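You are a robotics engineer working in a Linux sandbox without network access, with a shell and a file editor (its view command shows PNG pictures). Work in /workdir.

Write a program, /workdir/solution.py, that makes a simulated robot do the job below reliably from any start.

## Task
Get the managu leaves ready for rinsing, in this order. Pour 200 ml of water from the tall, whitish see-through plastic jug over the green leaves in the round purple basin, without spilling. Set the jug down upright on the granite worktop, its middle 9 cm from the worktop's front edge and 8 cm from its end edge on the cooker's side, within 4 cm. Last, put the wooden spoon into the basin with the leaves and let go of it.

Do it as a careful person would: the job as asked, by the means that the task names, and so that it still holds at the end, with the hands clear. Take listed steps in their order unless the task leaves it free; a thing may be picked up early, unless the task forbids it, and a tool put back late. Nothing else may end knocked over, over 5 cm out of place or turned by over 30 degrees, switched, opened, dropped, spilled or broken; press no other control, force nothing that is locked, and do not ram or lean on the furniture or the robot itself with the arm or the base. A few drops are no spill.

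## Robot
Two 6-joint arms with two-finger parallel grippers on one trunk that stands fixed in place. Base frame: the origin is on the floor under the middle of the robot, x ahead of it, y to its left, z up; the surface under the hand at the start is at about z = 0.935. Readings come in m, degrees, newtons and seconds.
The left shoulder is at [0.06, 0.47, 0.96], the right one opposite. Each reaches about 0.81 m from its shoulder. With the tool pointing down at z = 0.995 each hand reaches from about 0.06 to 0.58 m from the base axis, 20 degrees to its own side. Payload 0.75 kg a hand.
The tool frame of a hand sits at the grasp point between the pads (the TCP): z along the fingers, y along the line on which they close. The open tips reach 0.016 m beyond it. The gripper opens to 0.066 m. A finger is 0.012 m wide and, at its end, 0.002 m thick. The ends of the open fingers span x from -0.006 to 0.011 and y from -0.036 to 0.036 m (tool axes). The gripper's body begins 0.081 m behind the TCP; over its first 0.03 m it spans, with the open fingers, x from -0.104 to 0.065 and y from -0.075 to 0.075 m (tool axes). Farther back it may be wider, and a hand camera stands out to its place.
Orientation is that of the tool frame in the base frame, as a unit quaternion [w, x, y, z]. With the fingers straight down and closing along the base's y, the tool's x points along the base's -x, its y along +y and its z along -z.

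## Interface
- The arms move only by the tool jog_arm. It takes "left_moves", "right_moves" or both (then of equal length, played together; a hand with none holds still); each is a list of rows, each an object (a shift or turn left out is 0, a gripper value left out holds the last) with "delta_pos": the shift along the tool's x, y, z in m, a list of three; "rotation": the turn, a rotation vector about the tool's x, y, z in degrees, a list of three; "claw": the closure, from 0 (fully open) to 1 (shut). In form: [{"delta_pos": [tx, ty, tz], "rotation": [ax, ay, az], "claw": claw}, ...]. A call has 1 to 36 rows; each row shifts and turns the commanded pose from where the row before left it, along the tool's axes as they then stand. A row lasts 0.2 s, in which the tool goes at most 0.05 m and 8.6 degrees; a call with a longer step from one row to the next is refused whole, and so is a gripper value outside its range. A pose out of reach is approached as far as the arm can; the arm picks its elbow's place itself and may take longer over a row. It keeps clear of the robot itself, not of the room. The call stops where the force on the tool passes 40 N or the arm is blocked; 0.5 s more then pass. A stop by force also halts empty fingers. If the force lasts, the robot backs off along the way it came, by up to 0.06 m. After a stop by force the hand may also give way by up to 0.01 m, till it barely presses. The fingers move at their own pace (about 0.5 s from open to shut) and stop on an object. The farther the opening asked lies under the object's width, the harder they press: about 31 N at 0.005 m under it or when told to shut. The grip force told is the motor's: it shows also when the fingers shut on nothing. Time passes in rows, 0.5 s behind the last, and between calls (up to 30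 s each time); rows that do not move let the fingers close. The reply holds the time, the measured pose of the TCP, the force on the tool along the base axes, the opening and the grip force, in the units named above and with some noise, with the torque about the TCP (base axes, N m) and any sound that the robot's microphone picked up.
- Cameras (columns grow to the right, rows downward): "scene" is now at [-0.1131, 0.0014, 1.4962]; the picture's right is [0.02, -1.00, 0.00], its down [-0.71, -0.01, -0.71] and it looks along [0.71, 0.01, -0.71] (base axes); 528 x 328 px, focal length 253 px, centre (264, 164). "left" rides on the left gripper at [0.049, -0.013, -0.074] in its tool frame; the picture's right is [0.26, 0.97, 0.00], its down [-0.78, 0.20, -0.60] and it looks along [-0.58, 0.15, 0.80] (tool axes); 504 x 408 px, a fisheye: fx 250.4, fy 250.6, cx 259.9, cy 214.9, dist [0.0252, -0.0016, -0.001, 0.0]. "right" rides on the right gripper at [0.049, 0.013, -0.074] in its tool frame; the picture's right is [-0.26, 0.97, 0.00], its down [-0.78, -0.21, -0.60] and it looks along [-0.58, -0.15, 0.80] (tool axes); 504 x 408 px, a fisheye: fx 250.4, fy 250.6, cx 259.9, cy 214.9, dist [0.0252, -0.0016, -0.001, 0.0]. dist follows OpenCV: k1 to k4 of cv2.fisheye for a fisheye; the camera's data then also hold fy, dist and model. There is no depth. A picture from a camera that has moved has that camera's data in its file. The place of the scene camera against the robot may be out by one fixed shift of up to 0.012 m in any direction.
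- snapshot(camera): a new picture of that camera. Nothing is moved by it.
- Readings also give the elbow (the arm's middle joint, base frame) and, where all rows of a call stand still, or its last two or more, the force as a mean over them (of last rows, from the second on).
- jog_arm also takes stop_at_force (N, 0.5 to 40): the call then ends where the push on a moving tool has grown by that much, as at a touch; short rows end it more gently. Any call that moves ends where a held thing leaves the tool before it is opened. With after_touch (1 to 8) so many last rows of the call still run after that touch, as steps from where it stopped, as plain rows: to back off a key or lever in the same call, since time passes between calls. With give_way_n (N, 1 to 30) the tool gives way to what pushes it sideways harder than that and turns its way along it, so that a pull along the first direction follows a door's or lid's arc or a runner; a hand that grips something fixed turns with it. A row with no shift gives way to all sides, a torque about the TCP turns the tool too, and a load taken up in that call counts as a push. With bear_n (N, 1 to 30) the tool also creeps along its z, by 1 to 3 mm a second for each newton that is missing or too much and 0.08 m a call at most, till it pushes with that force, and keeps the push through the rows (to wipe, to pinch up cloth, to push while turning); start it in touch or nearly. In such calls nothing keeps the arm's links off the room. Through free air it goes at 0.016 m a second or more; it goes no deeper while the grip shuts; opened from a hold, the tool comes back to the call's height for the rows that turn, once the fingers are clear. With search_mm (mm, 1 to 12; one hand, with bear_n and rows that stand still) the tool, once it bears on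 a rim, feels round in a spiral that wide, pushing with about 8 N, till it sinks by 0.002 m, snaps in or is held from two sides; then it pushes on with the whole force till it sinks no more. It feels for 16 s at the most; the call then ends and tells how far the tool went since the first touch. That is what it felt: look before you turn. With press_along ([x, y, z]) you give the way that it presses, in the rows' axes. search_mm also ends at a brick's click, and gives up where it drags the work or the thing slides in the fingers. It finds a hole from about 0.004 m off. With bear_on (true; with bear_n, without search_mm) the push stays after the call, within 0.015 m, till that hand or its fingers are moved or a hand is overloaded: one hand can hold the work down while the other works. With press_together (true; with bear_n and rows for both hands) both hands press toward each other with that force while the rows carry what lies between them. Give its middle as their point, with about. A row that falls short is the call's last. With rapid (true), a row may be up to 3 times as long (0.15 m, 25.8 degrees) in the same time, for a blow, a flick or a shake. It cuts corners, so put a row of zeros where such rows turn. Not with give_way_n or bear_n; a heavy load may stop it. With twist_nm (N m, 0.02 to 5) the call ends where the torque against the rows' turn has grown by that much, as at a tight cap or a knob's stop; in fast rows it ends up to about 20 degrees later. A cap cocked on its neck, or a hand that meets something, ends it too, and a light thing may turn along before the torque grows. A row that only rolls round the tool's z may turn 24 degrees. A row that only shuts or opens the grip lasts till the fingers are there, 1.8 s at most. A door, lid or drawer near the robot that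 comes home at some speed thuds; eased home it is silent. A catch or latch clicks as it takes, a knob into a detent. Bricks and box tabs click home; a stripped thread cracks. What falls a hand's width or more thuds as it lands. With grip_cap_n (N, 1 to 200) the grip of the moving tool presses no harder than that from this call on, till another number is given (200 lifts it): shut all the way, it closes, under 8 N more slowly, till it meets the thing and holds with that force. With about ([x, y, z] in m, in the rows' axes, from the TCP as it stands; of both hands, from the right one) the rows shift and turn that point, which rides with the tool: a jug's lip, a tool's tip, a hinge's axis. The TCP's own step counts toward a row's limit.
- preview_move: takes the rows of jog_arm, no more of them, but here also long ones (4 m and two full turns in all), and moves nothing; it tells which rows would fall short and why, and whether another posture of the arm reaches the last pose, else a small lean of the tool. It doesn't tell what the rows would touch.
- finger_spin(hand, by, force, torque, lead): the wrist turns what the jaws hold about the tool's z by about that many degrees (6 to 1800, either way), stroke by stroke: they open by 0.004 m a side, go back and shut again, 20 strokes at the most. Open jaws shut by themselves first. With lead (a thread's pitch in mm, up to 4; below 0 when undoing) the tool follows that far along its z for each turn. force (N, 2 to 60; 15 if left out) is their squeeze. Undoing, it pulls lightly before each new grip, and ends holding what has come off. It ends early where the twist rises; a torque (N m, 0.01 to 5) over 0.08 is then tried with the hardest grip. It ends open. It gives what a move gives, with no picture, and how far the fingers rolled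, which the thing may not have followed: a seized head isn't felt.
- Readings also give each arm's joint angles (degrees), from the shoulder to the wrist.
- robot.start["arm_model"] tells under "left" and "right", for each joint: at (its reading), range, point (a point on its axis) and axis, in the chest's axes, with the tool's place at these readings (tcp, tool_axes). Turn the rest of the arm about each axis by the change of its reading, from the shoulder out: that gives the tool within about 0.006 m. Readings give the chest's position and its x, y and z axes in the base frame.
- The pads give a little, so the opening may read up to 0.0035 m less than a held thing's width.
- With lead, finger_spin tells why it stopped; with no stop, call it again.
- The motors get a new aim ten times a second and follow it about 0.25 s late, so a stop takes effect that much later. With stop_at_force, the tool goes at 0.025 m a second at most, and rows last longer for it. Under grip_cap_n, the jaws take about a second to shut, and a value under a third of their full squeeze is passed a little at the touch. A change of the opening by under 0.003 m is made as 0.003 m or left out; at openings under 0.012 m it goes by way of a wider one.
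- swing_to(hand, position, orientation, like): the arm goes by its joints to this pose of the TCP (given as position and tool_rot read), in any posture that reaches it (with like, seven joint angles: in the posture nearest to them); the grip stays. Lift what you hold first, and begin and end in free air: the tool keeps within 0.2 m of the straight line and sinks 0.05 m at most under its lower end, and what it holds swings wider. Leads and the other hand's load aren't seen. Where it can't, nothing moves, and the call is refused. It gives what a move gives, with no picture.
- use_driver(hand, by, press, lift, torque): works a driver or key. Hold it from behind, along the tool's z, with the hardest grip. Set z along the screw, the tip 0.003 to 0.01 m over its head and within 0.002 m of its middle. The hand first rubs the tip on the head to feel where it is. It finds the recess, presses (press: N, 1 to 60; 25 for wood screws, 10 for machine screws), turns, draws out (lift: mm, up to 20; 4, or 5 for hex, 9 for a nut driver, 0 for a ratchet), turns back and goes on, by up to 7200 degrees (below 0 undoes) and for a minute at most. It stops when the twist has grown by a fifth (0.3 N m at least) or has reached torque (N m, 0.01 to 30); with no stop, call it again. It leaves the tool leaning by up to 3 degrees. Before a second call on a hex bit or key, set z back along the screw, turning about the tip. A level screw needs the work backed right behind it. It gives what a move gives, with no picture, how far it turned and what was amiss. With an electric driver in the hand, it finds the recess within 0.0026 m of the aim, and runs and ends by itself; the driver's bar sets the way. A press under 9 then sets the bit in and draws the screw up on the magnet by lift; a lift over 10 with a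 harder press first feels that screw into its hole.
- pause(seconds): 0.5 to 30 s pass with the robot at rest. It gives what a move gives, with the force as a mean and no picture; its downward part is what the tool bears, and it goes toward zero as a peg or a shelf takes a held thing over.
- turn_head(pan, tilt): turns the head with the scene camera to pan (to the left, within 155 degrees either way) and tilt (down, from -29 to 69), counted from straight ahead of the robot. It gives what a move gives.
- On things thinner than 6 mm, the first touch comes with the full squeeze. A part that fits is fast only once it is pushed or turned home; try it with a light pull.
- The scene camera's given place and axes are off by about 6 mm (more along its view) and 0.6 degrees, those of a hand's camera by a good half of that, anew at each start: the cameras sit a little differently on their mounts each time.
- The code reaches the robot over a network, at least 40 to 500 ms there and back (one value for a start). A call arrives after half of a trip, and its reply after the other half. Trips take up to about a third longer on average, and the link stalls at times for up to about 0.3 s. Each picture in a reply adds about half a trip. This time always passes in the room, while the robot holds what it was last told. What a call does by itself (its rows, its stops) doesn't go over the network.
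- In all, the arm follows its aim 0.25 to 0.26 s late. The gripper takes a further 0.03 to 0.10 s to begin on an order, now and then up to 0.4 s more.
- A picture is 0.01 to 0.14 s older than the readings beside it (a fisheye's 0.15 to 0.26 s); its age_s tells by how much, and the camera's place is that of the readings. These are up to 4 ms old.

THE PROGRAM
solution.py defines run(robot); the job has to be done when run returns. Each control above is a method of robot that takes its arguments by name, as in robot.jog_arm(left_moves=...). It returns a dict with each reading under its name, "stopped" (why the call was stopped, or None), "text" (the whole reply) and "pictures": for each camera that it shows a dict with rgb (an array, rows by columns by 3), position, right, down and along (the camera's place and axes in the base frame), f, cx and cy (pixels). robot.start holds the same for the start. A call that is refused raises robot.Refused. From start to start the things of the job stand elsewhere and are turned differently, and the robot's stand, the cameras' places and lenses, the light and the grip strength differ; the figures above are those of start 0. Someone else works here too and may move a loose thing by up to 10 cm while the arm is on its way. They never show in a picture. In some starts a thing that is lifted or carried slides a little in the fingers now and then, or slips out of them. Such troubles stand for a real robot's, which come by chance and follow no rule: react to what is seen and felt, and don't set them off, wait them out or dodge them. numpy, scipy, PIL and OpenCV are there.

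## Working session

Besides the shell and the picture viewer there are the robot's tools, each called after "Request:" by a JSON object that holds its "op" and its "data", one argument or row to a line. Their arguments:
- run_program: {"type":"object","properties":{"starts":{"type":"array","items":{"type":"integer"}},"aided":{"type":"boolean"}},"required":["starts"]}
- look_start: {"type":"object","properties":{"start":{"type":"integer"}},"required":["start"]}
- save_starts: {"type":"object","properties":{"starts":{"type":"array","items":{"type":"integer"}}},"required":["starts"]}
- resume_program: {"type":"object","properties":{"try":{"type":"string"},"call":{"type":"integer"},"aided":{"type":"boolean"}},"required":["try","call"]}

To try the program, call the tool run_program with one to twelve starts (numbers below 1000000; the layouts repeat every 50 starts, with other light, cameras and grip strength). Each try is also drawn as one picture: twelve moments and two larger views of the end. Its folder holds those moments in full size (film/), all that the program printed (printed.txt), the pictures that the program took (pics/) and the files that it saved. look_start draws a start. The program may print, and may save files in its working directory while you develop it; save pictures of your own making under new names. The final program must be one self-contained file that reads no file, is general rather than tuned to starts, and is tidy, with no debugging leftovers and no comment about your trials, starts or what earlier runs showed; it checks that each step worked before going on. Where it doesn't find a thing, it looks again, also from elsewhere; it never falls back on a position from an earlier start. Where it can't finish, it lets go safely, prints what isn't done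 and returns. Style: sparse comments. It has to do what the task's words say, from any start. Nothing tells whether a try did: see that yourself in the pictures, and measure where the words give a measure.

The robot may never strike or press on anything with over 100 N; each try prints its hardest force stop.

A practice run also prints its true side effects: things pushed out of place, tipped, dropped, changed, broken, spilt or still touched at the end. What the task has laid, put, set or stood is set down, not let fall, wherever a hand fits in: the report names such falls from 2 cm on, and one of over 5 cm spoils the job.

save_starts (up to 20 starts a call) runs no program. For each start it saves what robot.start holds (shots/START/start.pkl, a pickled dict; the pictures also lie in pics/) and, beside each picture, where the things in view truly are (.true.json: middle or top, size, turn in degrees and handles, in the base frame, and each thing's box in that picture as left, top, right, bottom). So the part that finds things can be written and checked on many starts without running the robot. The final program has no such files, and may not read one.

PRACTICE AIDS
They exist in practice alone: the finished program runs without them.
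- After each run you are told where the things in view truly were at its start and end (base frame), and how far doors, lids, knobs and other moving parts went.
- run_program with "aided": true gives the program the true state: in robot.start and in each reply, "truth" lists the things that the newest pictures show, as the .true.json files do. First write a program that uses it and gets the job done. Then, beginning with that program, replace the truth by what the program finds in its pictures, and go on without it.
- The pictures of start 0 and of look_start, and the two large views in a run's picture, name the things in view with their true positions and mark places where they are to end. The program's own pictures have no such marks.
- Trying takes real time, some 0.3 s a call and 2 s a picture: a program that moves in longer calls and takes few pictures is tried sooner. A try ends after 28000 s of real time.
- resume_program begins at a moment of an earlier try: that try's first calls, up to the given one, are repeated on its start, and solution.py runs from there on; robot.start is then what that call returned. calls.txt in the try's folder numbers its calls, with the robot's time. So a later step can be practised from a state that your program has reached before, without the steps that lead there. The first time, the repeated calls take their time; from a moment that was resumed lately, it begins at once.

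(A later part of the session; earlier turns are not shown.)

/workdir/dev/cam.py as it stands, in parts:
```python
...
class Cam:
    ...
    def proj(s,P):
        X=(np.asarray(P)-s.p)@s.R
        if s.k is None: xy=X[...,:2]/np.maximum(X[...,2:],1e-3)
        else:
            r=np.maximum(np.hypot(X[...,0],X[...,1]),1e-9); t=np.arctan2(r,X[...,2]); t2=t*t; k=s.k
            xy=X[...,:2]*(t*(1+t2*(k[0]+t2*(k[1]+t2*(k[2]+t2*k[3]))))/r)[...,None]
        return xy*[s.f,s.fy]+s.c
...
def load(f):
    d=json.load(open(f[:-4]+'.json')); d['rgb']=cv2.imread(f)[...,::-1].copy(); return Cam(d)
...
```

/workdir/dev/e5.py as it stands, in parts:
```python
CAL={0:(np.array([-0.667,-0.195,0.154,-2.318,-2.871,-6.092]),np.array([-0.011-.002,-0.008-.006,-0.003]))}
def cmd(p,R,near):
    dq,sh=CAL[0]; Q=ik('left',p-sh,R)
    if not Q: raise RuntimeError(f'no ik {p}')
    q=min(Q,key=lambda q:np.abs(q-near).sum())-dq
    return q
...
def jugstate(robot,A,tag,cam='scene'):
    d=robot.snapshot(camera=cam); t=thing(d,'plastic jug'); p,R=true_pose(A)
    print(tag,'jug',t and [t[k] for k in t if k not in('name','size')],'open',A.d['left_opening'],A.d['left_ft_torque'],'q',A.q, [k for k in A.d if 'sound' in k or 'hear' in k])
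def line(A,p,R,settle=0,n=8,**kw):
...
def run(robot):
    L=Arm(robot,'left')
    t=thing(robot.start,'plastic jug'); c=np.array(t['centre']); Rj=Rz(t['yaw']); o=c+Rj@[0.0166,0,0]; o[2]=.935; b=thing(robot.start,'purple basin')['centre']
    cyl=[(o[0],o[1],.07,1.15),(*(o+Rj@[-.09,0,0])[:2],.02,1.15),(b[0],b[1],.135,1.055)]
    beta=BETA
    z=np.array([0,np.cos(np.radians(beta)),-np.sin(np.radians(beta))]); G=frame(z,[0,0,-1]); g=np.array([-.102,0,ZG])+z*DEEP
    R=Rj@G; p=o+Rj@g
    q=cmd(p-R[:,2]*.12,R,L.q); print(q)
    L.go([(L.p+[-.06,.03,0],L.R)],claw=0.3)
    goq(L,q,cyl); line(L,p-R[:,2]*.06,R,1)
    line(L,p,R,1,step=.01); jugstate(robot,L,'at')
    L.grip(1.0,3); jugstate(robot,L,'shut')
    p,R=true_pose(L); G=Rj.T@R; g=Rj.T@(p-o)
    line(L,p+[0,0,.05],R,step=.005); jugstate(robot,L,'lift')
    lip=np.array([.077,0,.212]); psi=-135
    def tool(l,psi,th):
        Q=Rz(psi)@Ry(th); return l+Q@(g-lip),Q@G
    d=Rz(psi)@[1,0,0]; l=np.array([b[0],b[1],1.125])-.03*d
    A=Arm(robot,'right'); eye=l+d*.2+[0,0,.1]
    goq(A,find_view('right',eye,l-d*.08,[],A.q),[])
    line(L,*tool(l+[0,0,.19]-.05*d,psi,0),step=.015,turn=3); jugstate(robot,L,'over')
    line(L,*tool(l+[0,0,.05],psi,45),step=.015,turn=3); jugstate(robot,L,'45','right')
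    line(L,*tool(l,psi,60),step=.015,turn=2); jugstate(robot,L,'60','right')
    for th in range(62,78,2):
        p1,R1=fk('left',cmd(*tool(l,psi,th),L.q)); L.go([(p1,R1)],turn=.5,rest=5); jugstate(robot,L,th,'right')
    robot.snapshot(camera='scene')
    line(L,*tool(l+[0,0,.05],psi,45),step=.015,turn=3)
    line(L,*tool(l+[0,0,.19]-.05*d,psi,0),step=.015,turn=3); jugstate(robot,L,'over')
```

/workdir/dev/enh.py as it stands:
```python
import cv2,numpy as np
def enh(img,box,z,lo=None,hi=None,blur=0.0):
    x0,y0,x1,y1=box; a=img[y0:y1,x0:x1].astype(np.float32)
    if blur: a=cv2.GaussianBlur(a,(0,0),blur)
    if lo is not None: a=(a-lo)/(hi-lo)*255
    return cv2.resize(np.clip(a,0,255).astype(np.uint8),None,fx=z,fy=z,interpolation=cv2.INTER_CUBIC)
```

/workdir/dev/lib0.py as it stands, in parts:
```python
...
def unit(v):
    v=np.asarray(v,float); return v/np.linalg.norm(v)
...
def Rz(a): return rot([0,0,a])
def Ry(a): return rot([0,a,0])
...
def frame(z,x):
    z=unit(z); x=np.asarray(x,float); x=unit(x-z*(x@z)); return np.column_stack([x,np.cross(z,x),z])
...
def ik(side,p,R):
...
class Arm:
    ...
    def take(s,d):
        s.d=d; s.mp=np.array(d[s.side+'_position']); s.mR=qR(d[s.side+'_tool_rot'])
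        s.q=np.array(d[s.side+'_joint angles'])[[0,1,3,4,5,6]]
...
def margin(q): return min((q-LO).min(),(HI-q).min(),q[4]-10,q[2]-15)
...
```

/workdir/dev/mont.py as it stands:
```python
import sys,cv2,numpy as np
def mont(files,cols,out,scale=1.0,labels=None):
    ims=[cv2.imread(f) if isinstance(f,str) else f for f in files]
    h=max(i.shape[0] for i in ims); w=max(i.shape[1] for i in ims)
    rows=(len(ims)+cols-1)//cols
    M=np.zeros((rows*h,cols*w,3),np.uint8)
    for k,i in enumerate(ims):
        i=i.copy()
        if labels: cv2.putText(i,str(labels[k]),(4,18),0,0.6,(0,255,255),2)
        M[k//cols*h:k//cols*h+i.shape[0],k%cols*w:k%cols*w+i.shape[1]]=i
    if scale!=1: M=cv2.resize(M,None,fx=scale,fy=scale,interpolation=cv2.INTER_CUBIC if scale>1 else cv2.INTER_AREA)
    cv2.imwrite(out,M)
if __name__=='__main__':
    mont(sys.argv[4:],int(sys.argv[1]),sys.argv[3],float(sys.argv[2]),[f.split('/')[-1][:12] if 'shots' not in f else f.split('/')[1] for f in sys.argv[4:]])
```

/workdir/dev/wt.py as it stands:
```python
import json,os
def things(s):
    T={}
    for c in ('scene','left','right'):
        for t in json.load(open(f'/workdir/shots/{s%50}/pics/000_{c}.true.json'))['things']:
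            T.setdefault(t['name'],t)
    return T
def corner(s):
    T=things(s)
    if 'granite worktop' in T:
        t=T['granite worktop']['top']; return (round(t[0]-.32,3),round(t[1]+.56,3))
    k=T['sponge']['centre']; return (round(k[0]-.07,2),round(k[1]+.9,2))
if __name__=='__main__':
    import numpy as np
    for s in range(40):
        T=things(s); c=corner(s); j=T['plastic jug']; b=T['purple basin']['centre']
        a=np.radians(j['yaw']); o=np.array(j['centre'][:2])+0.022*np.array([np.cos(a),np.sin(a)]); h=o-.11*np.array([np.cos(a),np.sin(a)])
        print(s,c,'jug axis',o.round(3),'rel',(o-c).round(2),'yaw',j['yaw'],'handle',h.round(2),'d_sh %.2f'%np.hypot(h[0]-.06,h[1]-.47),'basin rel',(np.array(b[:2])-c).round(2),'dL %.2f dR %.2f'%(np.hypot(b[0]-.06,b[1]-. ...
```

```bash
cd /workdir; cat > dev/t.py <<'E'
exec(open('dev/lib0.py').read())
zs=np.arange(.0035,.212,.001); xs=np.linspace(-1,1,401)
def vol(th,lipx=.075):
    t=np.radians(th); r=.0505+.0095*zs/.212
    x0=lipx-(.212-zs)*np.cos(t)/np.sin(t)   # water where x>x0
    u=np.clip(x0/r,-1,1); return ((np.arccos(u)-u*np.sqrt(1-u*u))*r*r).sum()*.001*1e6
print([(th,round(vol(th)),round(vol(th,.06))) for th in range(54,86,3)])
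lip=np.array([.077,0,.212])
for side in (1,-1):
  for beta in (15,30):
    for xs_ in (-1,1):
      z=np.array([0,side*np.cos(np.radians(beta)),-np.sin(np.radians(beta))]); G=frame(z,[0,0,xs_]); g=np.array([-.102,0,.16])
      for b in ([.44,.039],[.509,-.1]):
        s=''
        for psi in range(-180,180,15):
            ok=[]
            for th,h,back in ((0,.09,.16),(30,.07,.10),(55,.03,.04),(65,.0,.04),(76,-.01,.04)):
                Q=Rz(psi)@Ry(th); d=Rz(psi)@[1,0,0]; l=np.array([*b,1.125+h])-back*d+.04*unit([.06-b[0],.47-b[1],0])
                q=[q for q in ik('left',l+Q@(g-lip),Q@G) if q[4]>0]
                ok.append(q[0] if q else None)
            if all(o is not None for o in ok) and max(np.abs(a-c).max() for a,c in zip(ok,ok[1:]))<90: s+=f' {psi}:{min(margin(o) for o in ok):.0f}'
        print('side',side,'beta',beta,'cam',xs_,b,s)
E
python3 dev/t.py
```

```text
[(54, 957, 1160), (57, 845, 1069), (60, 717, 964), (63, 582, 841), (66, 451, 708), (69, 330, 576), (72, 221, 449), (75, 128, 329), (78, 56, 221), (81, 11, 126), (84, 0, 50)]
side 1 beta 15 cam -1 [0.44, 0.039]  -135:1 -120:8 -90:13 -75:28 -60:10
side 1 beta 15 cam -1 [0.509, -0.1]  -120:7 -105:3
side 1 beta 15 cam 1 [0.44, 0.039]  -135:1 -90:2 -75:1
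side 1 beta 15 cam 1 [0.509, -0.1]  -120:5
side 1 beta 30 cam -1 [0.44, 0.039]  -135:20 -120:28 -105:21 -90:28 -75:14
side 1 beta 30 cam -1 [0.509, -0.1] 
side 1 beta 30 cam 1 [0.44, 0.039]  -135:10
side 1 beta 30 cam 1 [0.509, -0.1] 
side -1 beta 15 cam -1 [0.44, 0.039]  -30:18 -15:37 0:-1 15:7 30:6 45:0
side -1 beta 15 cam -1 [0.509, -0.1]  0:5 15:5 30:3
side -1 beta 15 cam 1 [0.44, 0.039]  -15:2 0:-1 30:6 45:0
side -1 beta 15 cam 1 [0.509, -0.1]  15:3 30:3
side -1 beta 30 cam -1 [0.44, 0.039]  -30:6 -15:22 0:21 15:24 30:29 45:12
side -1 beta 30 cam -1 [0.509, -0.1] 
side -1 beta 30 cam 1 [0.44, 0.039]  30:2 45:12
side -1 beta 30 cam 1 [0.509, -0.1] 
```

```bash
cd /workdir; python3 - <<'E'
s=open('/workdir/dev/e5.py').read()
s=s.replace("psi=-135","psi=-105").replace("l+[0,0,.19]-.05*d","l+[0,0,.08]-.16*d").replace("l+[0,0,.05],psi,45","l+[0,0,.05]-.05*d,psi,45").replace("g=np.array([-.102,0,ZG])","g=np.array([-.106,0,ZG])").replace("claw=0.3","claw=0.42")
s=s.replace("-.03*d\n","-.03*d+[-.02,.02,0]\n").replace("range(62,78,2)","range(62,72,1)").replace("psi,60)","psi,58)")
s=s.replace("print(tag,'jug'","LOG.append((tag,A.d,d)); pickle.dump(LOG,open('log.pkl','wb')); print(tag,'jug'").replace("def cmd(","LOG=[]\ndef cmd(")
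open('/workdir/dev/e5.py','w').write(s)
E
(echo "BETA=30;ZG=0.16;DEEP=0.003"; cat dev/lib0.py dev/e5.py) > solution.py
```

```text
(no output)
```

Request:
{"op": "run_program", "data": {
  "starts": [0],
  "aided": true
}}

```text
start 0: the program ran to its end; ended at 62 s after 42 calls; force stops 0; side effects: jug is still touched; picture: runs/008_start0/film.png
truly, at the start (base frame, m): plastic jug middle [0.469, 0.314, 1.041], turned -86.0 degrees; purple basin middle [0.44, 0.039, 0.993], turned 88.0 degrees; granite worktop top [0.61, -0.18, 0.935], turned -180.0 degrees; wooden spoon middle [0.45, -0.25, 0.943], turned 180.0 degrees; sponge middle [0.36, -0.52, 0.951]; enamel mug middle [0.4, -0.4, 0.975], turned -140.0 degrees; cereal bowl middle [0.41, -0.66, 0.969], turned -180.0 degrees; enamel mug middle [0.53, -0.38, 0.975], turned -60.0 degrees; kettle switch middle [0.583, -0.647, 0.973], turned to 0.0 degrees (shut 0.0, open 14.0); kettle lid middle [0.681, -0.595, 1.15], turned to -0.0 degrees (shut 0.0, open 82.0); kettle middle [0.68, -0.623, 1.049], turned -90.0 degrees
truly, at the end (base frame, m): plastic jug middle [0.492, 0.348, 1.109], turned -106.0 degrees; purple basin middle [0.44, 0.039, 0.993], turned 88.0 degrees; granite worktop top [0.61, -0.18, 0.935], turned -180.0 degrees; wooden spoon middle [0.45, -0.25, 0.943], turned 180.0 degrees; small plastic cup middle [0.646, -0.11, 0.986], turned 180.0 degrees; cutlery caddy middle [0.71, -0.118, 1.007], turned -180.0 degrees; oven mitt middle [0.725, 0.057, 0.954]; clear plastic tub middle [0.846, 0.294, 0.956], turned -179.0 degrees; enamel mug middle [0.53, -0.38, 0.975], turned -60.0 degrees; enamel mug middle [0.4, -0.4, 0.975], turned -140.0 degrees
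truly, parts that move: kettle switch turns from 0 (shut) to 14 (open) degrees: 0 at the start, 0 to 0 on the way, 0 at the end; kettle lid turns from 0 (shut) to 82 (open) degrees: -0 at the start, -0 to -0 on the way, -0 at the end
[ 27.5116 -38.2156 123.6206 -36.1695  48.3885  51.8394]
at jug [[0.469, 0.314, 1.041], -87.0, 0, [0.935, 1.147]] open 0.0381 [0.27, 0.23, 0.23] q [ 15.2 -18.2 121.  -39.1  27.   54.3] []
shut jug [[0.471, 0.319, 1.041], -87.0, 0, [0.934, 1.148]] open 0.0148 [-0.06, 0.03, -0.07] q [ 15.3 -18.1 121.  -39.4  27.   54.5] []
lift jug [[0.471, 0.322, 1.072], -88.0, 3, [0.96, 1.184]] open 0.0148 [0.47, -0.35, -0.16] q [ 15.4 -18.1 113.4 -29.8  34.9  42.2] []
over jug [[0.491, 0.34, 1.107], -108.0, 1, [0.999, 1.215]] open 0.0148 [0.6, -0.46, 0.18] q [ -1.1 -11.  102.1  31.3  35.5 -28. ] []
45 jug [[0.48, 0.275, 1.174], -104.0, 43, [1.029, 1.319]] open 0.0141 [-0.18, -0.17, -0.25] q [ 35.8  -5.8  79.9 -46.8  58.7  10.2] []
60 jug [[0.466, 0.224, 1.15], -101.0, 57, [1.011, 1.289]] open 0.0137 [-0.33, 0.02, -0.35] q [ 49.8   0.4  80.1 -64.8  67.8  15.6] []
62 jug [[0.467, 0.22, 1.158], -98.0, 60, [1.02, 1.296]] open 0.0137 [-0.38, 0.1, -0.35] q [ 51.7   2.   78.1 -67.5  69.8  13.5] []
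63 jug [[0.466, 0.219, 1.161], -98.0, 61, [1.024, 1.298]] open 0.0137 [-0.42, 0.08, -0.34] q [ 52.1   2.5  77.  -67.7  70.6  12.4] []
64 jug [[0.466, 0.218, 1.163], -98.0, 62, [1.026, 1.3]] open 0.0137 [-0.41, 0.08, -0.37] q [ 52.5   2.9  76.5 -68.6  71.1  11.9] []
65 jug [[0.465, 0.217, 1.166], -98.0, 63, [1.03, 1.301]] open 0.0137 [-0.43, 0.07, -0.38] q [ 53.    3.5  75.4 -68.9  71.9  10.8] []
66 jug [[0.465, 0.216, 1.168], -97.0, 64, [1.033, 1.303]] open 0.0137 [-0.42, 0.08, -0.34] q [ 53.4   3.9  74.8 -69.7  72.3  10.3] []
67 jug [[0.465, 0.216, 1.17], -97.0, 65, [1.036, 1.304]] open 0.0137 [-0.41, 0.11, -0.33] q [ 53.8   4.4  74.  -70.   72.9   9.2] []
68 jug [[0.465, 0.215, 1.173], -97.0, 66, [1.04, 1.306]] open 0.0137 [-0.39, 0.07, -0.36] q [ 54.2   4.7  73.7 -70.8  73.2   8.6] []
69 jug [[0.464, 0.214, 1.176], -97.0, 67, [1.044, 1.308]] open 0.0137 [-0.44, 0.14, -0.37] q [ 54.5   5.1  72.7 -71.   73.8   7.6] []
70 jug [[0.465, 0.213, 1.178], -95.0, 68, [1.046, 1.309]] open 0.0137 [-0.45, 0.13, -0.35] q [ 54.9   5.5  72.4 -72.   73.9   7.3] []
71 jug [[0.464, 0.213, 1.18], -96.0, 69, [1.05, 1.31]] open 0.0137 [-0.46, 0.12, -0.39] q [ 55.2   6.1  71.6 -72.4  74.4   6.2] []
over jug [[0.492, 0.348, 1.109], -106.0, 4, [0.998, 1.221]] open 0.0133 [0.6, -0.47, 0.21] q [ -2.6 -10.5 101.4  33.7  36.  -31.8] []
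```

```bash
cd /workdir; P=runs/008_start0/pics; python3 -c "
import cv2,glob,sys
sys.path.insert(0,'dev')
from mont import mont
L=sorted(glob.glob('$P/*right.png')); S=sorted(glob.glob('$P/*scene.png'))
mont([L[1],L[3],L[7],L[10],L[-1],cv2.resize(cv2.imread(S[-2])[0:204,60:312],None,fx=2,fy=2,interpolation=cv2.INTER_CUBIC)],3,'dev/a.png',1,['45','62','66','69','71','71'])"
```

```text
(no output)
```

View /workdir/dev/a.png

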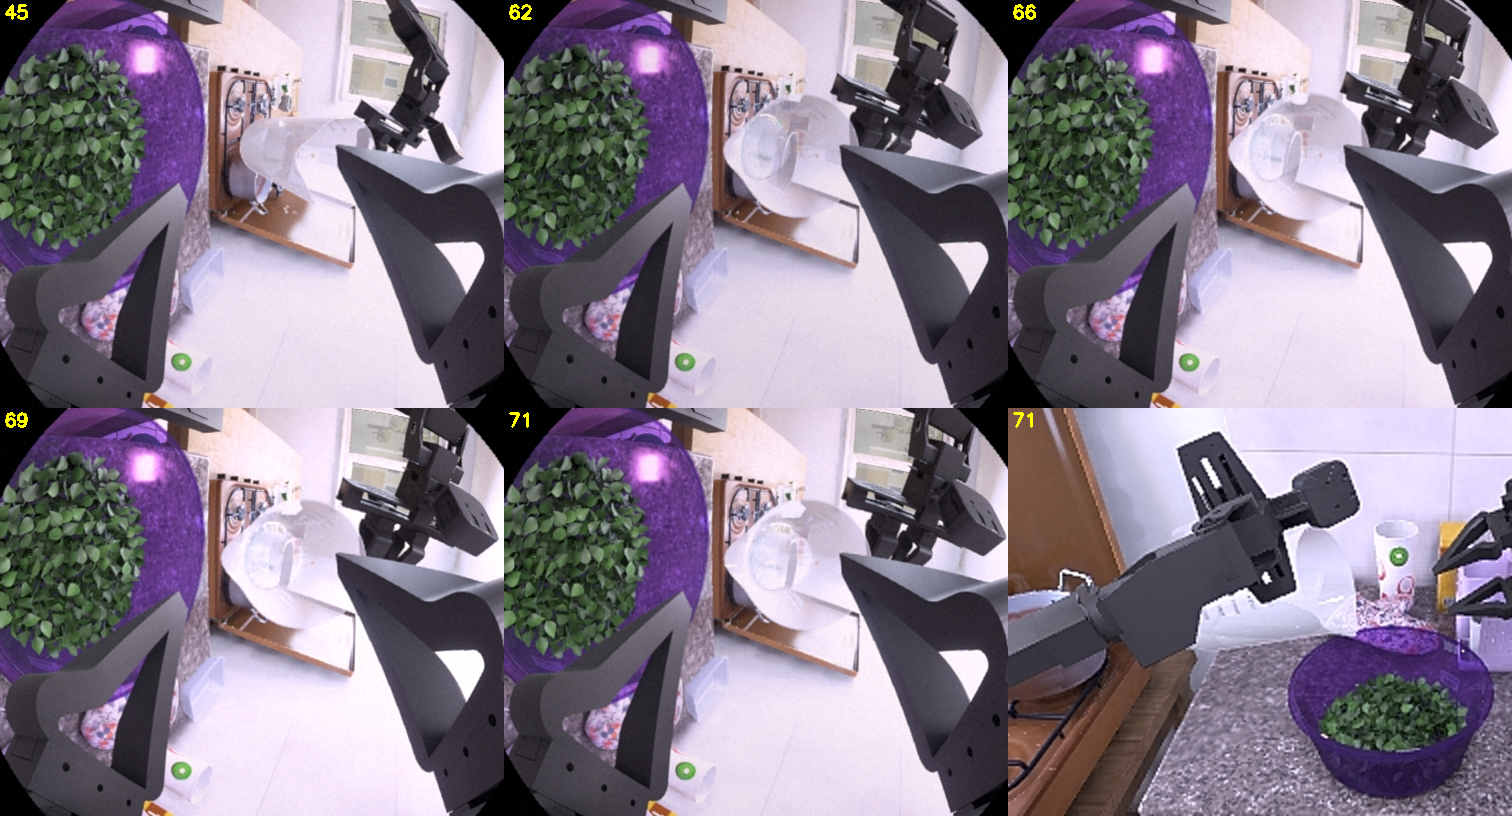

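```bash
cd /workdir; python3 - <<'E'
s=open('/workdir/dev/e5.py').read()
s=s.replace("range(62,72,1)","range(68,81,1)").replace("psi,58)","psi,64)").replace("eye=l+d*.2+[0,0,.1]","eye=l+d*.15+[0,0,.16]").replace("-.03*d+[-.02,.02,0]","-.01*d+[-.01,.01,0]")
s=s.replace("jugstate(robot,L,th,'right')","jugstate(robot,L,th,'right'); robot.snapshot(camera='scene')").replace("eye,l-d*.08,[],A.q)","eye,l-d*.06,[],A.q,(25,30))")
open('/workdir/dev/e5.py','w').write(s)
E
(echo "BETA=30;ZG=0.16;DEEP=0.003"; cat dev/lib0.py dev/e5.py) > solution.py
```

```text
(no output)
```

Request:
{"op": "run_program", "data": {
  "starts": [0],
  "aided": true
}}

```text
start 0: the program ran to its end; ended at 73 s after 61 calls; force stops 0; side effects: jug is still touched; picture: runs/009_start0/film.png
truly, at the start (base frame, m): plastic jug middle [0.469, 0.314, 1.041], turned -86.0 degrees; purple basin middle [0.44, 0.039, 0.993], turned 88.0 degrees; granite worktop top [0.61, -0.18, 0.935], turned -180.0 degrees; wooden spoon middle [0.45, -0.25, 0.943], turned 180.0 degrees; sponge middle [0.36, -0.52, 0.951]; enamel mug middle [0.4, -0.4, 0.975], turned -140.0 degrees; cereal bowl middle [0.41, -0.66, 0.969], turned -180.0 degrees; enamel mug middle [0.53, -0.38, 0.975], turned -60.0 degrees; kettle switch middle [0.583, -0.647, 0.973], turned to 0.0 degrees (shut 0.0, open 14.0); kettle lid middle [0.681, -0.595, 1.15], turned to -0.0 degrees (shut 0.0, open 82.0); kettle middle [0.68, -0.623, 1.049], turned -90.0 degrees
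truly, at the end (base frame, m): plastic jug middle [0.506, 0.314, 1.103], turned -103.0 degrees; purple basin middle [0.44, 0.039, 0.993], turned 88.0 degrees; granite worktop top [0.61, -0.18, 0.935], turned -180.0 degrees; wooden spoon middle [0.45, -0.25, 0.943], turned 180.0 degrees; small plastic cup middle [0.646, -0.11, 0.986], turned 180.0 degrees; cutlery caddy middle [0.71, -0.118, 1.007], turned -180.0 degrees; clear plastic tub middle [0.846, 0.294, 0.956], turned -179.0 degrees; oven mitt middle [0.725, 0.057, 0.954]; enamel mug middle [0.53, -0.38, 0.975], turned -60.0 degrees; enamel mug middle [0.4, -0.4, 0.975], turned -140.0 degrees
truly, parts that move: kettle switch turns from 0 (shut) to 14 (open) degrees: 0 at the start, 0 to 0 on the way, 0 at the end; kettle lid turns from 0 (shut) to 82 (open) degrees: -0 at the start, -0 to -0 on the way, -0 at the end
48]] open 0.0148 [-0.03, 0.08, 0.02] q [ 15.4 -18.  120.9 -41.   26.8  56. ] []
lift jug [[0.472, 0.322, 1.072], -88.0, 4, [0.959, 1.184]] open 0.0152 [0.46, -0.37, -0.19] q [ 15.5 -18.  113.3 -30.5  34.7  42.7] []
over jug [[0.498, 0.309, 1.108], -107.0, 1, [1.0, 1.215]] open 0.0152 [0.58, -0.47, 0.15] q [  4.7 -10.  100.9  22.3  32.6 -17.7] []
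45 jug [[0.488, 0.247, 1.173], -106.0, 43, [1.029, 1.318]] open 0.0148 [-0.22, -0.17, -0.28] q [ 39.   -1.6  75.2 -48.9  60.9  12.4] []
60 jug [[0.469, 0.191, 1.163], -108.0, 64, [1.029, 1.298]] open 0.0148 [-0.44, 0.07, -0.36] q [ 54.6   8.3  69.6 -69.   72.9  11. ] []
68 jug [[0.469, 0.186, 1.172], -107.0, 67, [1.041, 1.303]] open 0.0148 [-0.42, 0.14, -0.33] q [ 56.   10.2  66.7 -71.2  74.4   7.6] []
69 jug [[0.469, 0.185, 1.175], -106.0, 68, [1.046, 1.305]] open 0.0148 [-0.42, 0.06, -0.31] q [ 56.4  10.7  65.9 -71.9  74.8   6.8] []
70 jug [[0.469, 0.183, 1.177], -106.0, 68, [1.048, 1.306]] open 0.0148 [-0.44, 0.1, -0.39] q [ 56.7  11.3  64.9 -72.1  75.2   5.8] []
71 jug [[0.469, 0.181, 1.178], -105.0, 69, [1.05, 1.306]] open 0.0148 [-0.46, 0.1, -0.39] q [ 57.   11.8  64.5 -73.   75.5   5.2] []
72 jug [[0.469, 0.179, 1.181], -105.0, 69, [1.053, 1.309]] open 0.0148 [-0.44, 0.07, -0.39] q [ 57.4  12.3  63.4 -73.2  75.9   4. ] []
73 jug [[0.469, 0.178, 1.184], -104.0, 70, [1.056, 1.311]] open 0.0148 [-0.43, 0.09, -0.37] q [ 57.8  12.8  62.7 -74.   76.2   3.2] []
74 jug [[0.469, 0.177, 1.186], -103.0, 71, [1.06, 1.312]] open 0.0148 [-0.44, 0.17, -0.24] q [ 58.1  13.1  62.5 -74.8  76.3   2.6] []
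75 jug [[0.468, 0.176, 1.187], -104.0, 72, [1.062, 1.312]] open 0.0148 [-0.44, 0.12, -0.36] q [ 58.4  13.7  61.6 -75.2  76.9   1.6] []
76 jug [[0.468, 0.176, 1.191], -104.0, 73, [1.067, 1.314]] open 0.0148 [-0.46, 0.12, -0.39] q [ 58.6  14.3  60.4 -75.5  77.1   0.3] []
77 jug [[0.469, 0.175, 1.193], -103.0, 74, [1.071, 1.315]] open 0.0148 [-0.36, 0.03, -0.36] q [ 58.9  14.7  59.9 -76.3  77.2  -0.5] []
78 jug [[0.468, 0.173, 1.195], -102.0, 75, [1.074, 1.316]] open 0.0148 [-0.38, 0.18, -0.27] q [ 59.3  15.3  59.1 -76.9  77.5  -1.3] []
79 jug [[0.467, 0.172, 1.197], -102.0, 76, [1.077, 1.317]] open 0.0148 [-0.41, 0.12, -0.4] q [ 59.7  15.5  58.8 -77.5  77.7  -1.9] []
80 jug [[0.467, 0.171, 1.2], -101.0, 77, [1.082, 1.318]] open 0.0148 [-0.38, 0.12, -0.3] q [ 60.   16.5  57.3 -78.3  78.4  -3.3] []
over jug [[0.506, 0.314, 1.103], -103.0, 3, [0.994, 1.213]] open 0.0137 [0.29, -0.2, 0.01] q [  3.1  -8.8 100.8  26.7  32.6 -22.3] []
```

```bash
cd /workdir; P=runs/009_start0/pics; python3 -c "
import cv2,glob,sys
sys.path.insert(0,'dev')
from mont import mont
from enh import enh
L=sorted(glob.glob('$P/*right.png')); S=sorted(glob.glob('$P/*scene.png'))
r=lambda f:enh(cv2.imread(f),(130,20,380,220),2)
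mont([r(L[3]),r(L[7]),r(L[9]),r(L[11]),r(L[-1]),enh(cv2.imread(S[-2]),(120,50,287,183),3)],3,'dev/a.png',1,['69','73','75','77','80','80'])"
```

```text
(no output)
```

View /workdir/dev/a.png

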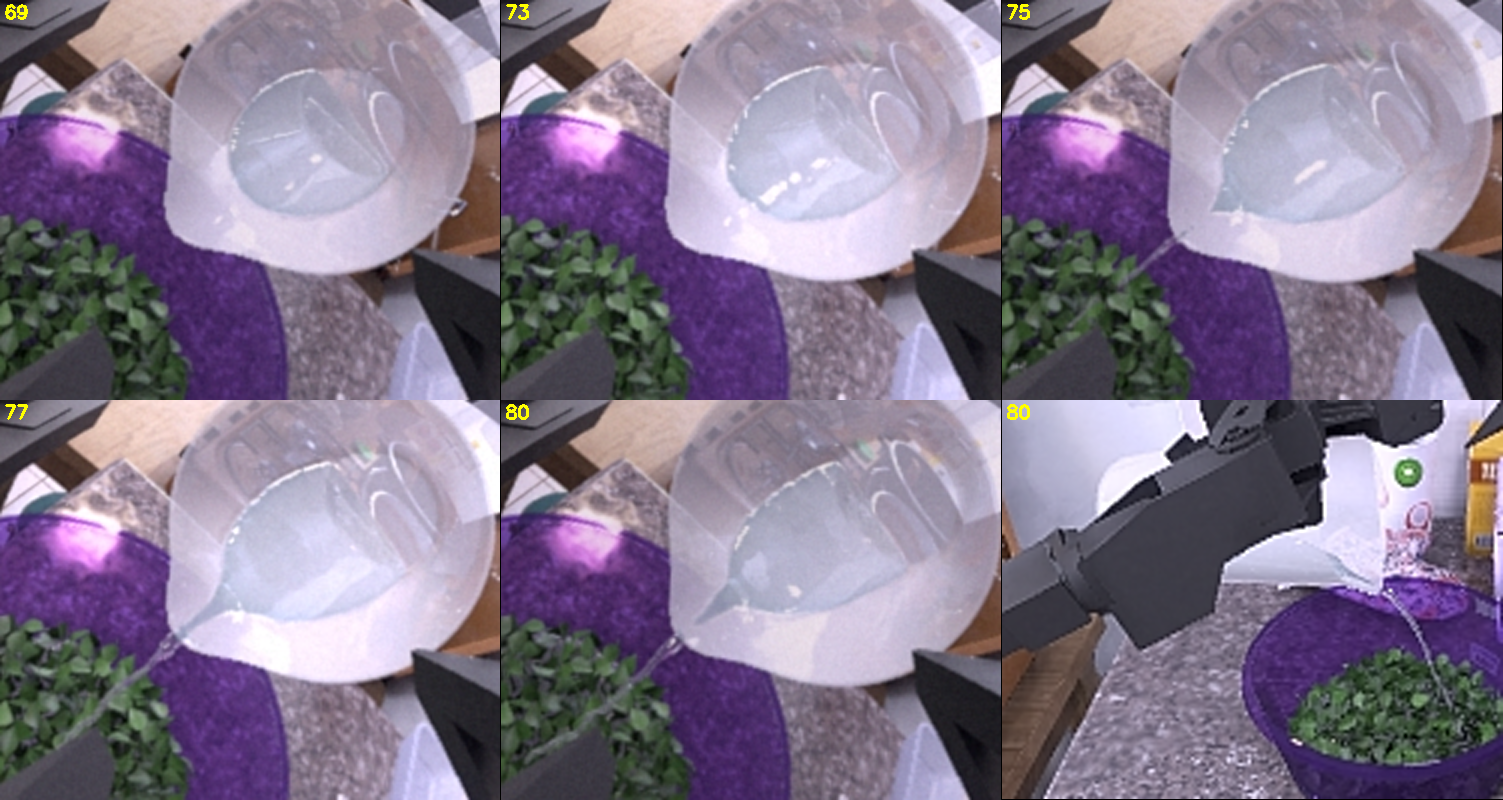

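```bash
cd /workdir; python3 -c "
import cv2,glob,sys,numpy as np
sys.path.insert(0,'dev')
from mont import mont
L=sorted(glob.glob('runs/009_start0/pics/*right.png')); K=sorted(glob.glob('runs/008_start0/pics/*right.png'));M=sorted(glob.glob('runs/005_start10/pics/*left.png'))
def r(f,b):
    a=cv2.GaussianBlur(cv2.imread(f).astype(np.float32),(0,0),.7)[b[1]:b[1]+170,b[0]:b[0]+190]+8
    c=np.log(a[...,1]/a[...,2]); c=np.clip(128+(c-np.median(c[60:110,70:120]))*1400,0,255).astype(np.uint8)
    return cv2.cvtColor(cv2.resize(c,None,fx=2,fy=2,interpolation=cv2.INTER_CUBIC),cv2.COLOR_GRAY2BGR)
b=(190,10)
mont([r(L[1],b),r(L[3],b),r(L[9],b),r(L[-1],b),r(K[3],(190,70)),r(K[-1],(190,70)),r(M[3],(110,120)),r('runs/004_start0/pics/004_left.png',(180,70))],4,'dev/a.png')"
```

```text
(no output)
```

View /workdir/dev/a.png

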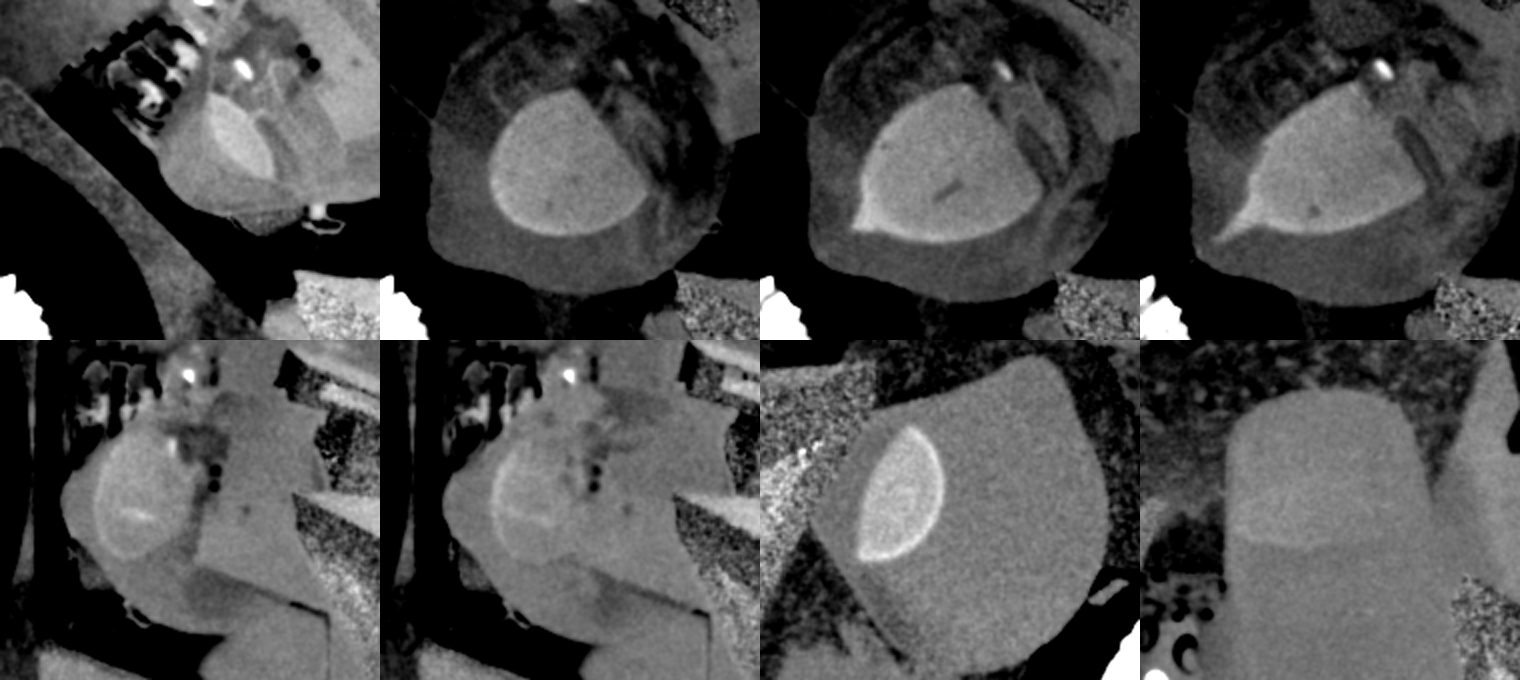

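```bash
mkdir -p /workdir/src; cd /workdir; cat > src/a_geom.py <<'E'
"""Pour 200 ml of water over the leaves, set the jug down, put the spoon into the basin."""
import itertools

import cv2
import numpy as np
from scipy.ndimage import gaussian_filter1d, map_coordinates
from scipy.optimize import least_squares
from scipy.spatial.transform import Rotation

TOP = 0.935
UP = np.array([0.0, 0.0, 1.0])


class Trouble(Exception):
    """A step that did not work."""


# ---------------------------------------------------------------- geometry

def unit(v):
    v = np.asarray(v, float)
    return v / np.maximum(np.linalg.norm(v, axis=-1, keepdims=True), 1e-12)


def rot(vec):
    return Rotation.from_rotvec(np.array(vec, float), degrees=True).as_matrix()


def rotvec(R):
    return Rotation.from_matrix(R).as_rotvec(degrees=True)


def about(axis, angle):
    a = np.radians(angle)
    i, j = (axis + 1) % 3, (axis + 2) % 3
    R = np.zeros(np.shape(a) + (3, 3))
    R[..., axis, axis] = 1
    R[..., i, i] = R[..., j, j] = np.cos(a)
    R[..., j, i] = np.sin(a)
    R[..., i, j] = -np.sin(a)
    return R


def rx(angle):
    return about(0, angle)


def ry(angle):
    return about(1, angle)


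def rz(angle):
    return about(2, angle)


def heading(angle):
    return rz(angle)[..., 0]


def azimuth(v):
    return np.degrees(np.arctan2(v[..., 1], v[..., 0]))


def wrap(angle):
    return (angle + 180.0) % 360.0 - 180.0


def frame(z, x):
    """Axes with this z, and their x as near as may be to this x."""
    z = unit(z)
    x = unit(x - z * np.sum(z * x, -1, keepdims=True))
    return np.stack([x, np.cross(z, x), np.broadcast_to(z, x.shape)], -1)


def pose(p, R=np.eye(3)):
    p = np.asarray(p, float)
    T = np.zeros(np.broadcast_shapes(p.shape[:-1], R.shape[:-2]) + (4, 4))
    T[..., :3, :3], T[..., :3, 3], T[..., 3, 3] = R, p, 1
    return T


def inv(T):
    return np.linalg.inv(T)


def apply(T, points):
    return points @ np.swapaxes(T[..., :3, :3], -1, -2) + (T[..., None, :3, 3] if np.ndim(points) > 1 else T[..., :3, 3])


def shifted(T, by):
    return pose(by) @ T


def nudged(T, x):
    """T shifted by x[:3] and turned about its origin by x[3:], in base axes."""
    return pose(T[:3, 3] + x[:3], rot(x[3:6]) @ T[:3, :3])


def between(A, B, step=0.02, turn=4.0):
    """Poses on the straight way from A to B, A left out."""
    v = rotvec(B[:3, :3] @ A[:3, :3].T)
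    d = B[:3, 3] - A[:3, 3]
    n = int(max(np.linalg.norm(d) / step, np.linalg.norm(v) / turn)) + 1
    t = np.arange(1, n + 1)[:, None] / n
    return pose(A[:3, 3] + t * d, rot(t * v) @ A[:3, :3])


def tilt_of(T):
    return np.degrees(np.arccos(np.clip(T[2, 2], -1, 1)))


def ring(radius, z, angles):
    return heading(angles) * np.reshape(radius, (-1, 1)) + UP * np.reshape(z, (-1, 1))


def grid(*axes):
    return np.array(list(itertools.product(*axes)), float)


# ---------------------------------------------------------------- arm kinematics

LOW = np.array([-175.0, -104, 2, -175, -105, -175])
HIGH = np.array([175.0, 70, 178, 175, 126, 175])
ELBOW_OFFSET, UPPER_ARM, FOREARM, HAND_LENGTH = 0.0596, 0.3, 0.3, 0.1997
SIGN = {"left": -1, "right": 1}
MOUNT = {side: pose([0.049, 0.013 * s, -0.074], frame([-0.58, -0.15 * s, 0.80], np.array([-0.26 * s, 0.97, 0])))
         for side, s in SIGN.items()}


def shoulder(side):
    return np.array([0.06, -0.47 * SIGN[side], 0.96])


def links(side, q):
    """Tool pose, elbow and wrist for joint angles q."""
    s = SIGN[side]
    base = rz(s * q[..., 0])
    elbow = shoulder(side) + base @ ry(q[..., 1]) @ [ELBOW_OFFSET, 0, UPPER_ARM]
    fore = base @ ry(q[..., 1] + q[..., 2])
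    wrist = elbow + FOREARM * fore[..., 2]
    R = fore @ rz(s * q[..., 3]) @ ry(q[..., 4]) @ rz(s * q[..., 5])
    return pose(wrist + HAND_LENGTH * R[..., 2], R), elbow, wrist


def forward(side, q):
    return links(side, q)[0]


def inverse(side, T):
    """Joint angles with the elbow up and the wrist bent forward; NaN out of reach."""
    s = SIGN[side]
    w = T[..., :3, 3] - HAND_LENGTH * T[..., :3, 2] - shoulder(side)
    d, upper = np.linalg.norm(w, axis=-1), np.hypot(ELBOW_OFFSET, UPPER_ARM)
    with np.errstate(invalid="ignore"):
        bend = np.degrees(np.arccos((d * d - upper ** 2 - FOREARM ** 2) / (2 * upper * FOREARM)))
        lean = np.degrees(np.arccos(w[..., 2] / d) - np.arccos((d * d + upper ** 2 - FOREARM ** 2) / (2 * upper * d)))
    lift = lean - np.degrees(np.arctan2(ELBOW_OFFSET, UPPER_ARM))
    M = np.swapaxes(rz(azimuth(w)) @ ry(lean + bend), -1, -2) @ T[..., :3, :3]
    return np.stack([s * azimuth(w), lift, lean + bend - lift, s * azimuth(M[..., 2]),
                     np.degrees(np.arccos(np.clip(M[..., 2, 2], -1, 1))),
                     s * np.degrees(np.arctan2(M[..., 2, 1], -M[..., 2, 0]))], -1)


def joint_margin(q):
    """Degrees left to the joints' ends, to a stretched elbow and to a straight wrist."""
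    room = np.concatenate([q - LOW, HIGH - q, q[..., 4:5] - 8, q[..., 2:3] - 22, 160 - q[..., 2:3], q[..., 1:2] + 75], -1)
    return np.nan_to_num(room.min(-1), nan=-99.0)


# ---------------------------------------------------------------- pictures

class View:
    """A picture with its camera; T is the best known pose of the camera."""

    def __init__(self, data, q=None):
        self.rgb = np.ascontiguousarray(data["rgb"])
        self.told = pose(data["position"], frame(data["along"], np.array(data["right"], float)))
        self.T = self.told
        self.focal = np.array([data["f"], data.get("fy", data["f"])], float)
        self.centre = np.array([data["cx"], data["cy"]], float) - 0.5
        self.dist = data["dist"] if data.get("model") == "fisheye" else None
        self.q = q
        self.soft = cv2.GaussianBlur(self.rgb.astype(np.float32), (0, 0), 0.7)
        self.grey = self.soft.mean(-1)
        self.log = np.log(self.soft + 8)

    @property
    def eye(self):
        return self.T[:3, 3]

    def stretch(self, angle):
        a, k = angle * angle, self.dist
        return 1 + a * (k[0] + a * (k[1] + a * (k[2] + a * k[3])))

    def project(self, points):
        X = (points - self.eye) @ self.T[:3, :3]
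        if self.dist is None:
            return X[..., :2] / np.maximum(X[..., 2:], 1e-3) * self.focal + self.centre
        angle = np.arctan2(np.hypot(X[..., :1], X[..., 1:2]), X[..., 2:])
        return unit(X[..., :2]) * angle * self.stretch(angle) * self.focal + self.centre

    def rays(self, pixels):
        """Directions in the camera's own axes."""
        xy = (pixels - self.centre) / self.focal
        if self.dist is None:
            return unit(np.concatenate([xy, np.ones_like(xy[..., :1])], -1))
        angle = bent = np.linalg.norm(xy, axis=-1, keepdims=True)
        for _ in range(5):
            angle = bent / self.stretch(angle)
        return np.concatenate([unit(xy) * np.sin(angle), np.cos(angle)], -1)

    def inside(self, pixels, border=3):
        h, w = self.grey.shape
        ok = np.all((pixels > border) & (pixels < [w - 1 - border, h - 1 - border]), -1)
        if self.dist is not None:
            ok &= np.linalg.norm((pixels - self.centre) / self.focal, axis=-1) < 1.04
        return ok

    def sample(self, image, pixels):
        if image.ndim == 3:
            return np.stack([self.sample(image[..., k], pixels) for k in range(image.shape[2])], -1)
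        return map_coordinates(image, [pixels[..., 1], pixels[..., 0]], order=1, mode="nearest")

    def plan(self, xs, ys, z=TOP):
        """The picture laid onto a level plane, rows along x, and where that is seen."""
        X, Y = np.meshgrid(xs, ys, indexing="ij")
        px = self.project(np.dstack([X, Y, np.full_like(X, z)])).astype(np.float32)
        return cv2.remap(self.rgb, px[..., 0], px[..., 1], cv2.INTER_CUBIC), self.inside(px)


def on_plane(T, rays, z=TOP):
    d = rays @ T[:3, :3].T
    return T[:3, 3] + d * (z - T[2, 3]) / np.minimum(d[..., 2:], -1e-3)
E
cat > dev/t.py <<'E'
exec(open('dev/gmap.py').read().split("if __name__")[0])
from wt import things
from scipy.ndimage import map_coordinates, gaussian_filter1d
D=pickle.load(open('dev/D.pkl','rb')); O=pickle.load(open('dev/O.pkl','rb'))
# rim: radius and height per azimuth
ph=np.arange(-180,180,6.); obs={a:[] for a in ph}
def peak(v):
    k=int(np.clip(np.argmax(v),1,len(v)-2)); return k+np.clip(.5*(v[k-1]-v[k+1])/(v[k-1]-2*v[k]+v[k+1]-1e-9),-1,1)
def r0(a): return .0615+.0155*np.exp(-(a/22.)**2)
W={}
for s in D:
    R=Rz(things(s)['plastic jug']['yaw']); W[s]=[]
    for q,c0,c,d in D[s]:
        g=c.rgb.astype(np.float32).mean(-1); e=R.T@(c.p-O[s])
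        for a in ph:
            n=Rz(a)@[1,0,0]; P=n*r0(a)+[0,0,.212]
            if e[2]<.24 or (e-P)@n>-.01: continue
            t=Rz(a+1)@[r0(a+1),0,0]+[0,0,.212]; u=c.proj(O[s]+R@P); tt=unit(c.proj(O[s]+R@t)-u); nn=np.array([tt[1],-tt[0]])
            jr=(c.proj(O[s]+R@(P+n*.001))-u)@nn; jz=(c.proj(O[s]+R@(P+[0,0,.001]))-u)@nn
            if jr<0: nn,jr,jz=-nn,-jr,-jz
            o=np.arange(-7,7.1,.5); uv=u+o[:,None]*nn; v=map_coordinates(g,[uv[:,1],uv[:,0]],order=1,cval=np.nan)
            if np.isnan(v).any() or v[:4].mean()<140 or v[:4].mean()-v[-4:].mean()<35 or v[-4:].mean()<75: continue
            obs[a].append((jr,jz,-7+.5*peak(-np.gradient(gaussian_filter1d(v,1)))))
        # water circle
        ch=cv2.GaussianBlur(np.log((c.rgb[...,1]+8.)/(c.rgb[...,0]+8.)),(0,0),.7)
        for a in np.arange(0,360,8.):
            n=Rz(a)@[1,0,0]; z=np.arange(.02,.09,.0005); P=n*(.0508+.0095*z[:,None]/.212)+z[:,None]*[0,0,1]
            X=P+(e-P)*((.212-z)/(e[2]-z))[:,None]
            if e[2]<.24 or np.hypot(X[:,0],X[:,1]).max()>.056: continue
            uv=c.proj(O[s]+P@R.T); v=map_coordinates(ch,[uv[:,1],uv[:,0]],order=1,cval=np.nan)
            if np.isnan(v).any() or v[:8].mean()-v[-8:].mean()<.03: continue
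            zz=.02+.0005*peak(-np.gradient(gaussian_filter1d(v,3))); P=n*(.0508+.0095*zz/.212)+[0,0,zz]
            W[s].append((zz,(e[2]-zz)/(-(e-P)@n)))
    w=np.array(W[s]); r=least_squares(lambda x:(w[:,0]-x[0]-x[1]*w[:,1])/w[:,1]*1000,[.045,0],loss='cauchy',f_scale=.3); print(s,'water',len(w),r.x,np.median(w,0),np.median(abs(r.fun)))
for a in ph[ph>=0][:13].tolist()+[90,120,150]:
    A=np.array(obs[a]+obs[-a]); r=least_squares(lambda x:A[:,:2]@x-A[:,2],[0,0],loss='cauchy',f_scale=.5); print(a,len(A),'r %.1f z %.1f'%(r0(a)*1000+r.x[0],212+r.x[1]),end=' | ')
# marks
c=D[0][0][2]; ims=[]
for s in D:
  R=Rz(things(s)['plastic jug']['yaw'])
  for q,c0,c,d in D[s]:
    e=R.T@(c.p-O[s])
    if e[1]<-.1 and abs(e[0])<-e[1]*1.2 and e[2]<.3:
        A,Z=np.meshgrid(np.radians(np.arange(-140,-50,.5)),np.arange(0,.212,.0005)); r=.0521+.0095*Z/.212
        uv=c.proj(np.dstack([r*np.cos(A),r*np.sin(A),Z])@R.T+O[s]).astype(np.float32); ims.append(cv2.remap(c.rgb,uv[...,0],uv[...,1],cv2.INTER_CUBIC).mean(-1))
m=np.median(ims,0); col=np.argmin(m[40:380].mean(0)[:90]); v=gaussian_filter1d(m[:,col-3:col+4].mean(1),1.5); v-=gaussian_filter1d(v,15)
print('\nmarks',len(ims),-140+col*.5,[round((k-3+peak(-v[k-3:k+4]))*.5,1) for k in range(10,400) if v[k]==v[k-10:k+10].min() and v[k]<-10])
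E
python3 dev/t.py
```

```text
0 water 38 [ 0.0499 -0.0004] [0.0482 4.5975] 0.19397322280248158
10 water 109 [ 0.0384 -0.0003] [0.0375 3.4147] 0.4369811644086539Traceback (most recent call last):
  File "/workdir/dev/t.py", line 34, in <module>
    w=np.array(W[s]); r=least_squares(lambda x:(w[:,0]-x[0]-x[1]*w[:,1])/w[:,1]*1000,[.045,0],loss='cauchy',f_scale=.3); print(s,'water',len(w),r.x,np.median(w,0),np.median(abs(r.fun)))
                        ~~~~~~~~~~~~~^^^^^^^^^^^^^^^^^^^^^^^^^^^^^^^^^^^^^^^^^^^^^^^^^^^^^^^^^^^^^^^^^^^^^^^^^^^^^^^^^^
    return func(*args, **kwargs)
    vector_fun = VectorFunction(
        fun_wrapped,
    ...<6 lines>...
        workers=workers
    )
    self._update_fun()
    ~~~~~~~~~~~~~~~~^^
    self.f = self.fun_wrapped(xp_copy(self.x))
             ~~~~~~~~~~~~~~~~^^^^^^^^^^^^^^^^^
    return np.atleast_1d(self.fun(x))
                         ~~~~~~~~^^^
    return self.f(x, *self.args, **self.kwargs)
           ~~~~~~^^^^^^^^^^^^^^^^^^^^^^^^^^^^^^
  File "/workdir/dev/t.py", line 34, in <lambda>
    w=np.array(W[s]); r=least_squares(lambda x:(w[:,0]-x[0]-x[1]*w[:,1])/w[:,1]*1000,[.045,0],loss='cauchy',f_scale=.3); print(s,'water',len(w),r.x,np.median(w,0),np.median(abs(r.fun)))
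                                                ~^^^^^
IndexError: too many indices for array: array is 1-dimensional, but 2 were indexed
```

```bash
cd /workdir; sed -i 's/^    w=np.array(W\[s\]); /    if len(W[s])>9: w=np.array(W[s]); /' dev/t.py; python3 dev/t.py 2>&1 | tail -5
```

```text
0 water 38 [ 0.0499 -0.0004] [0.0482 4.5975] 0.19397322280248158
10 water 109 [ 0.0384 -0.0003] [0.0375 3.4147] 0.4369811644086539
0.0 24 r 77.5 z 210.4 | 6.0 29 r 76.1 z 210.0 | 12.0 31 r 71.9 z 210.1 | 18.0 31 r 67.5 z 210.4 | 24.0 27 r 64.3 z 210.3 | 30.0 26 r 63.1 z 209.7 | 36.0 30 r 62.4 z 209.8 | 42.0 26 r 62.0 z 209.9 | 48.0 28 r 62.8 z 209.4 | 54.0 26 r 63.1 z 209.6 | 60.0 25 r 62.5 z 210.0 | 66.0 28 r 62.0 z 210.2 | 72.0 28 r 62.0 z 210.3 | 90 22 r 61.4 z 210.4 | 120 21 r 62.1 z 210.3 | 150 16 r 63.2 z 210.0 | 
marks 14 -115.0 [np.float64(39.6), np.float64(66.9), np.float64(112.9), np.float64(163.5)]
```

```bash
cd /workdir; cat >> dev/t.py <<'E'
o=np.hstack([np.clip((i-110)*2,0,255)[::-1] for i in ims[:8]]+[np.clip((m-110)*2,0,255)[::-1]]).astype(np.uint8); o=cv2.cvtColor(o,cv2.COLOR_GRAY2BGR)
for z in range(0,212,10): o[423-2*z,::4]=(0,0,255) if z%50==0 else (0,160,0)
cv2.imwrite('dev/a.png',o)
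E
python3 dev/t.py >/dev/null 2>&1
```

```text
(no output)
```

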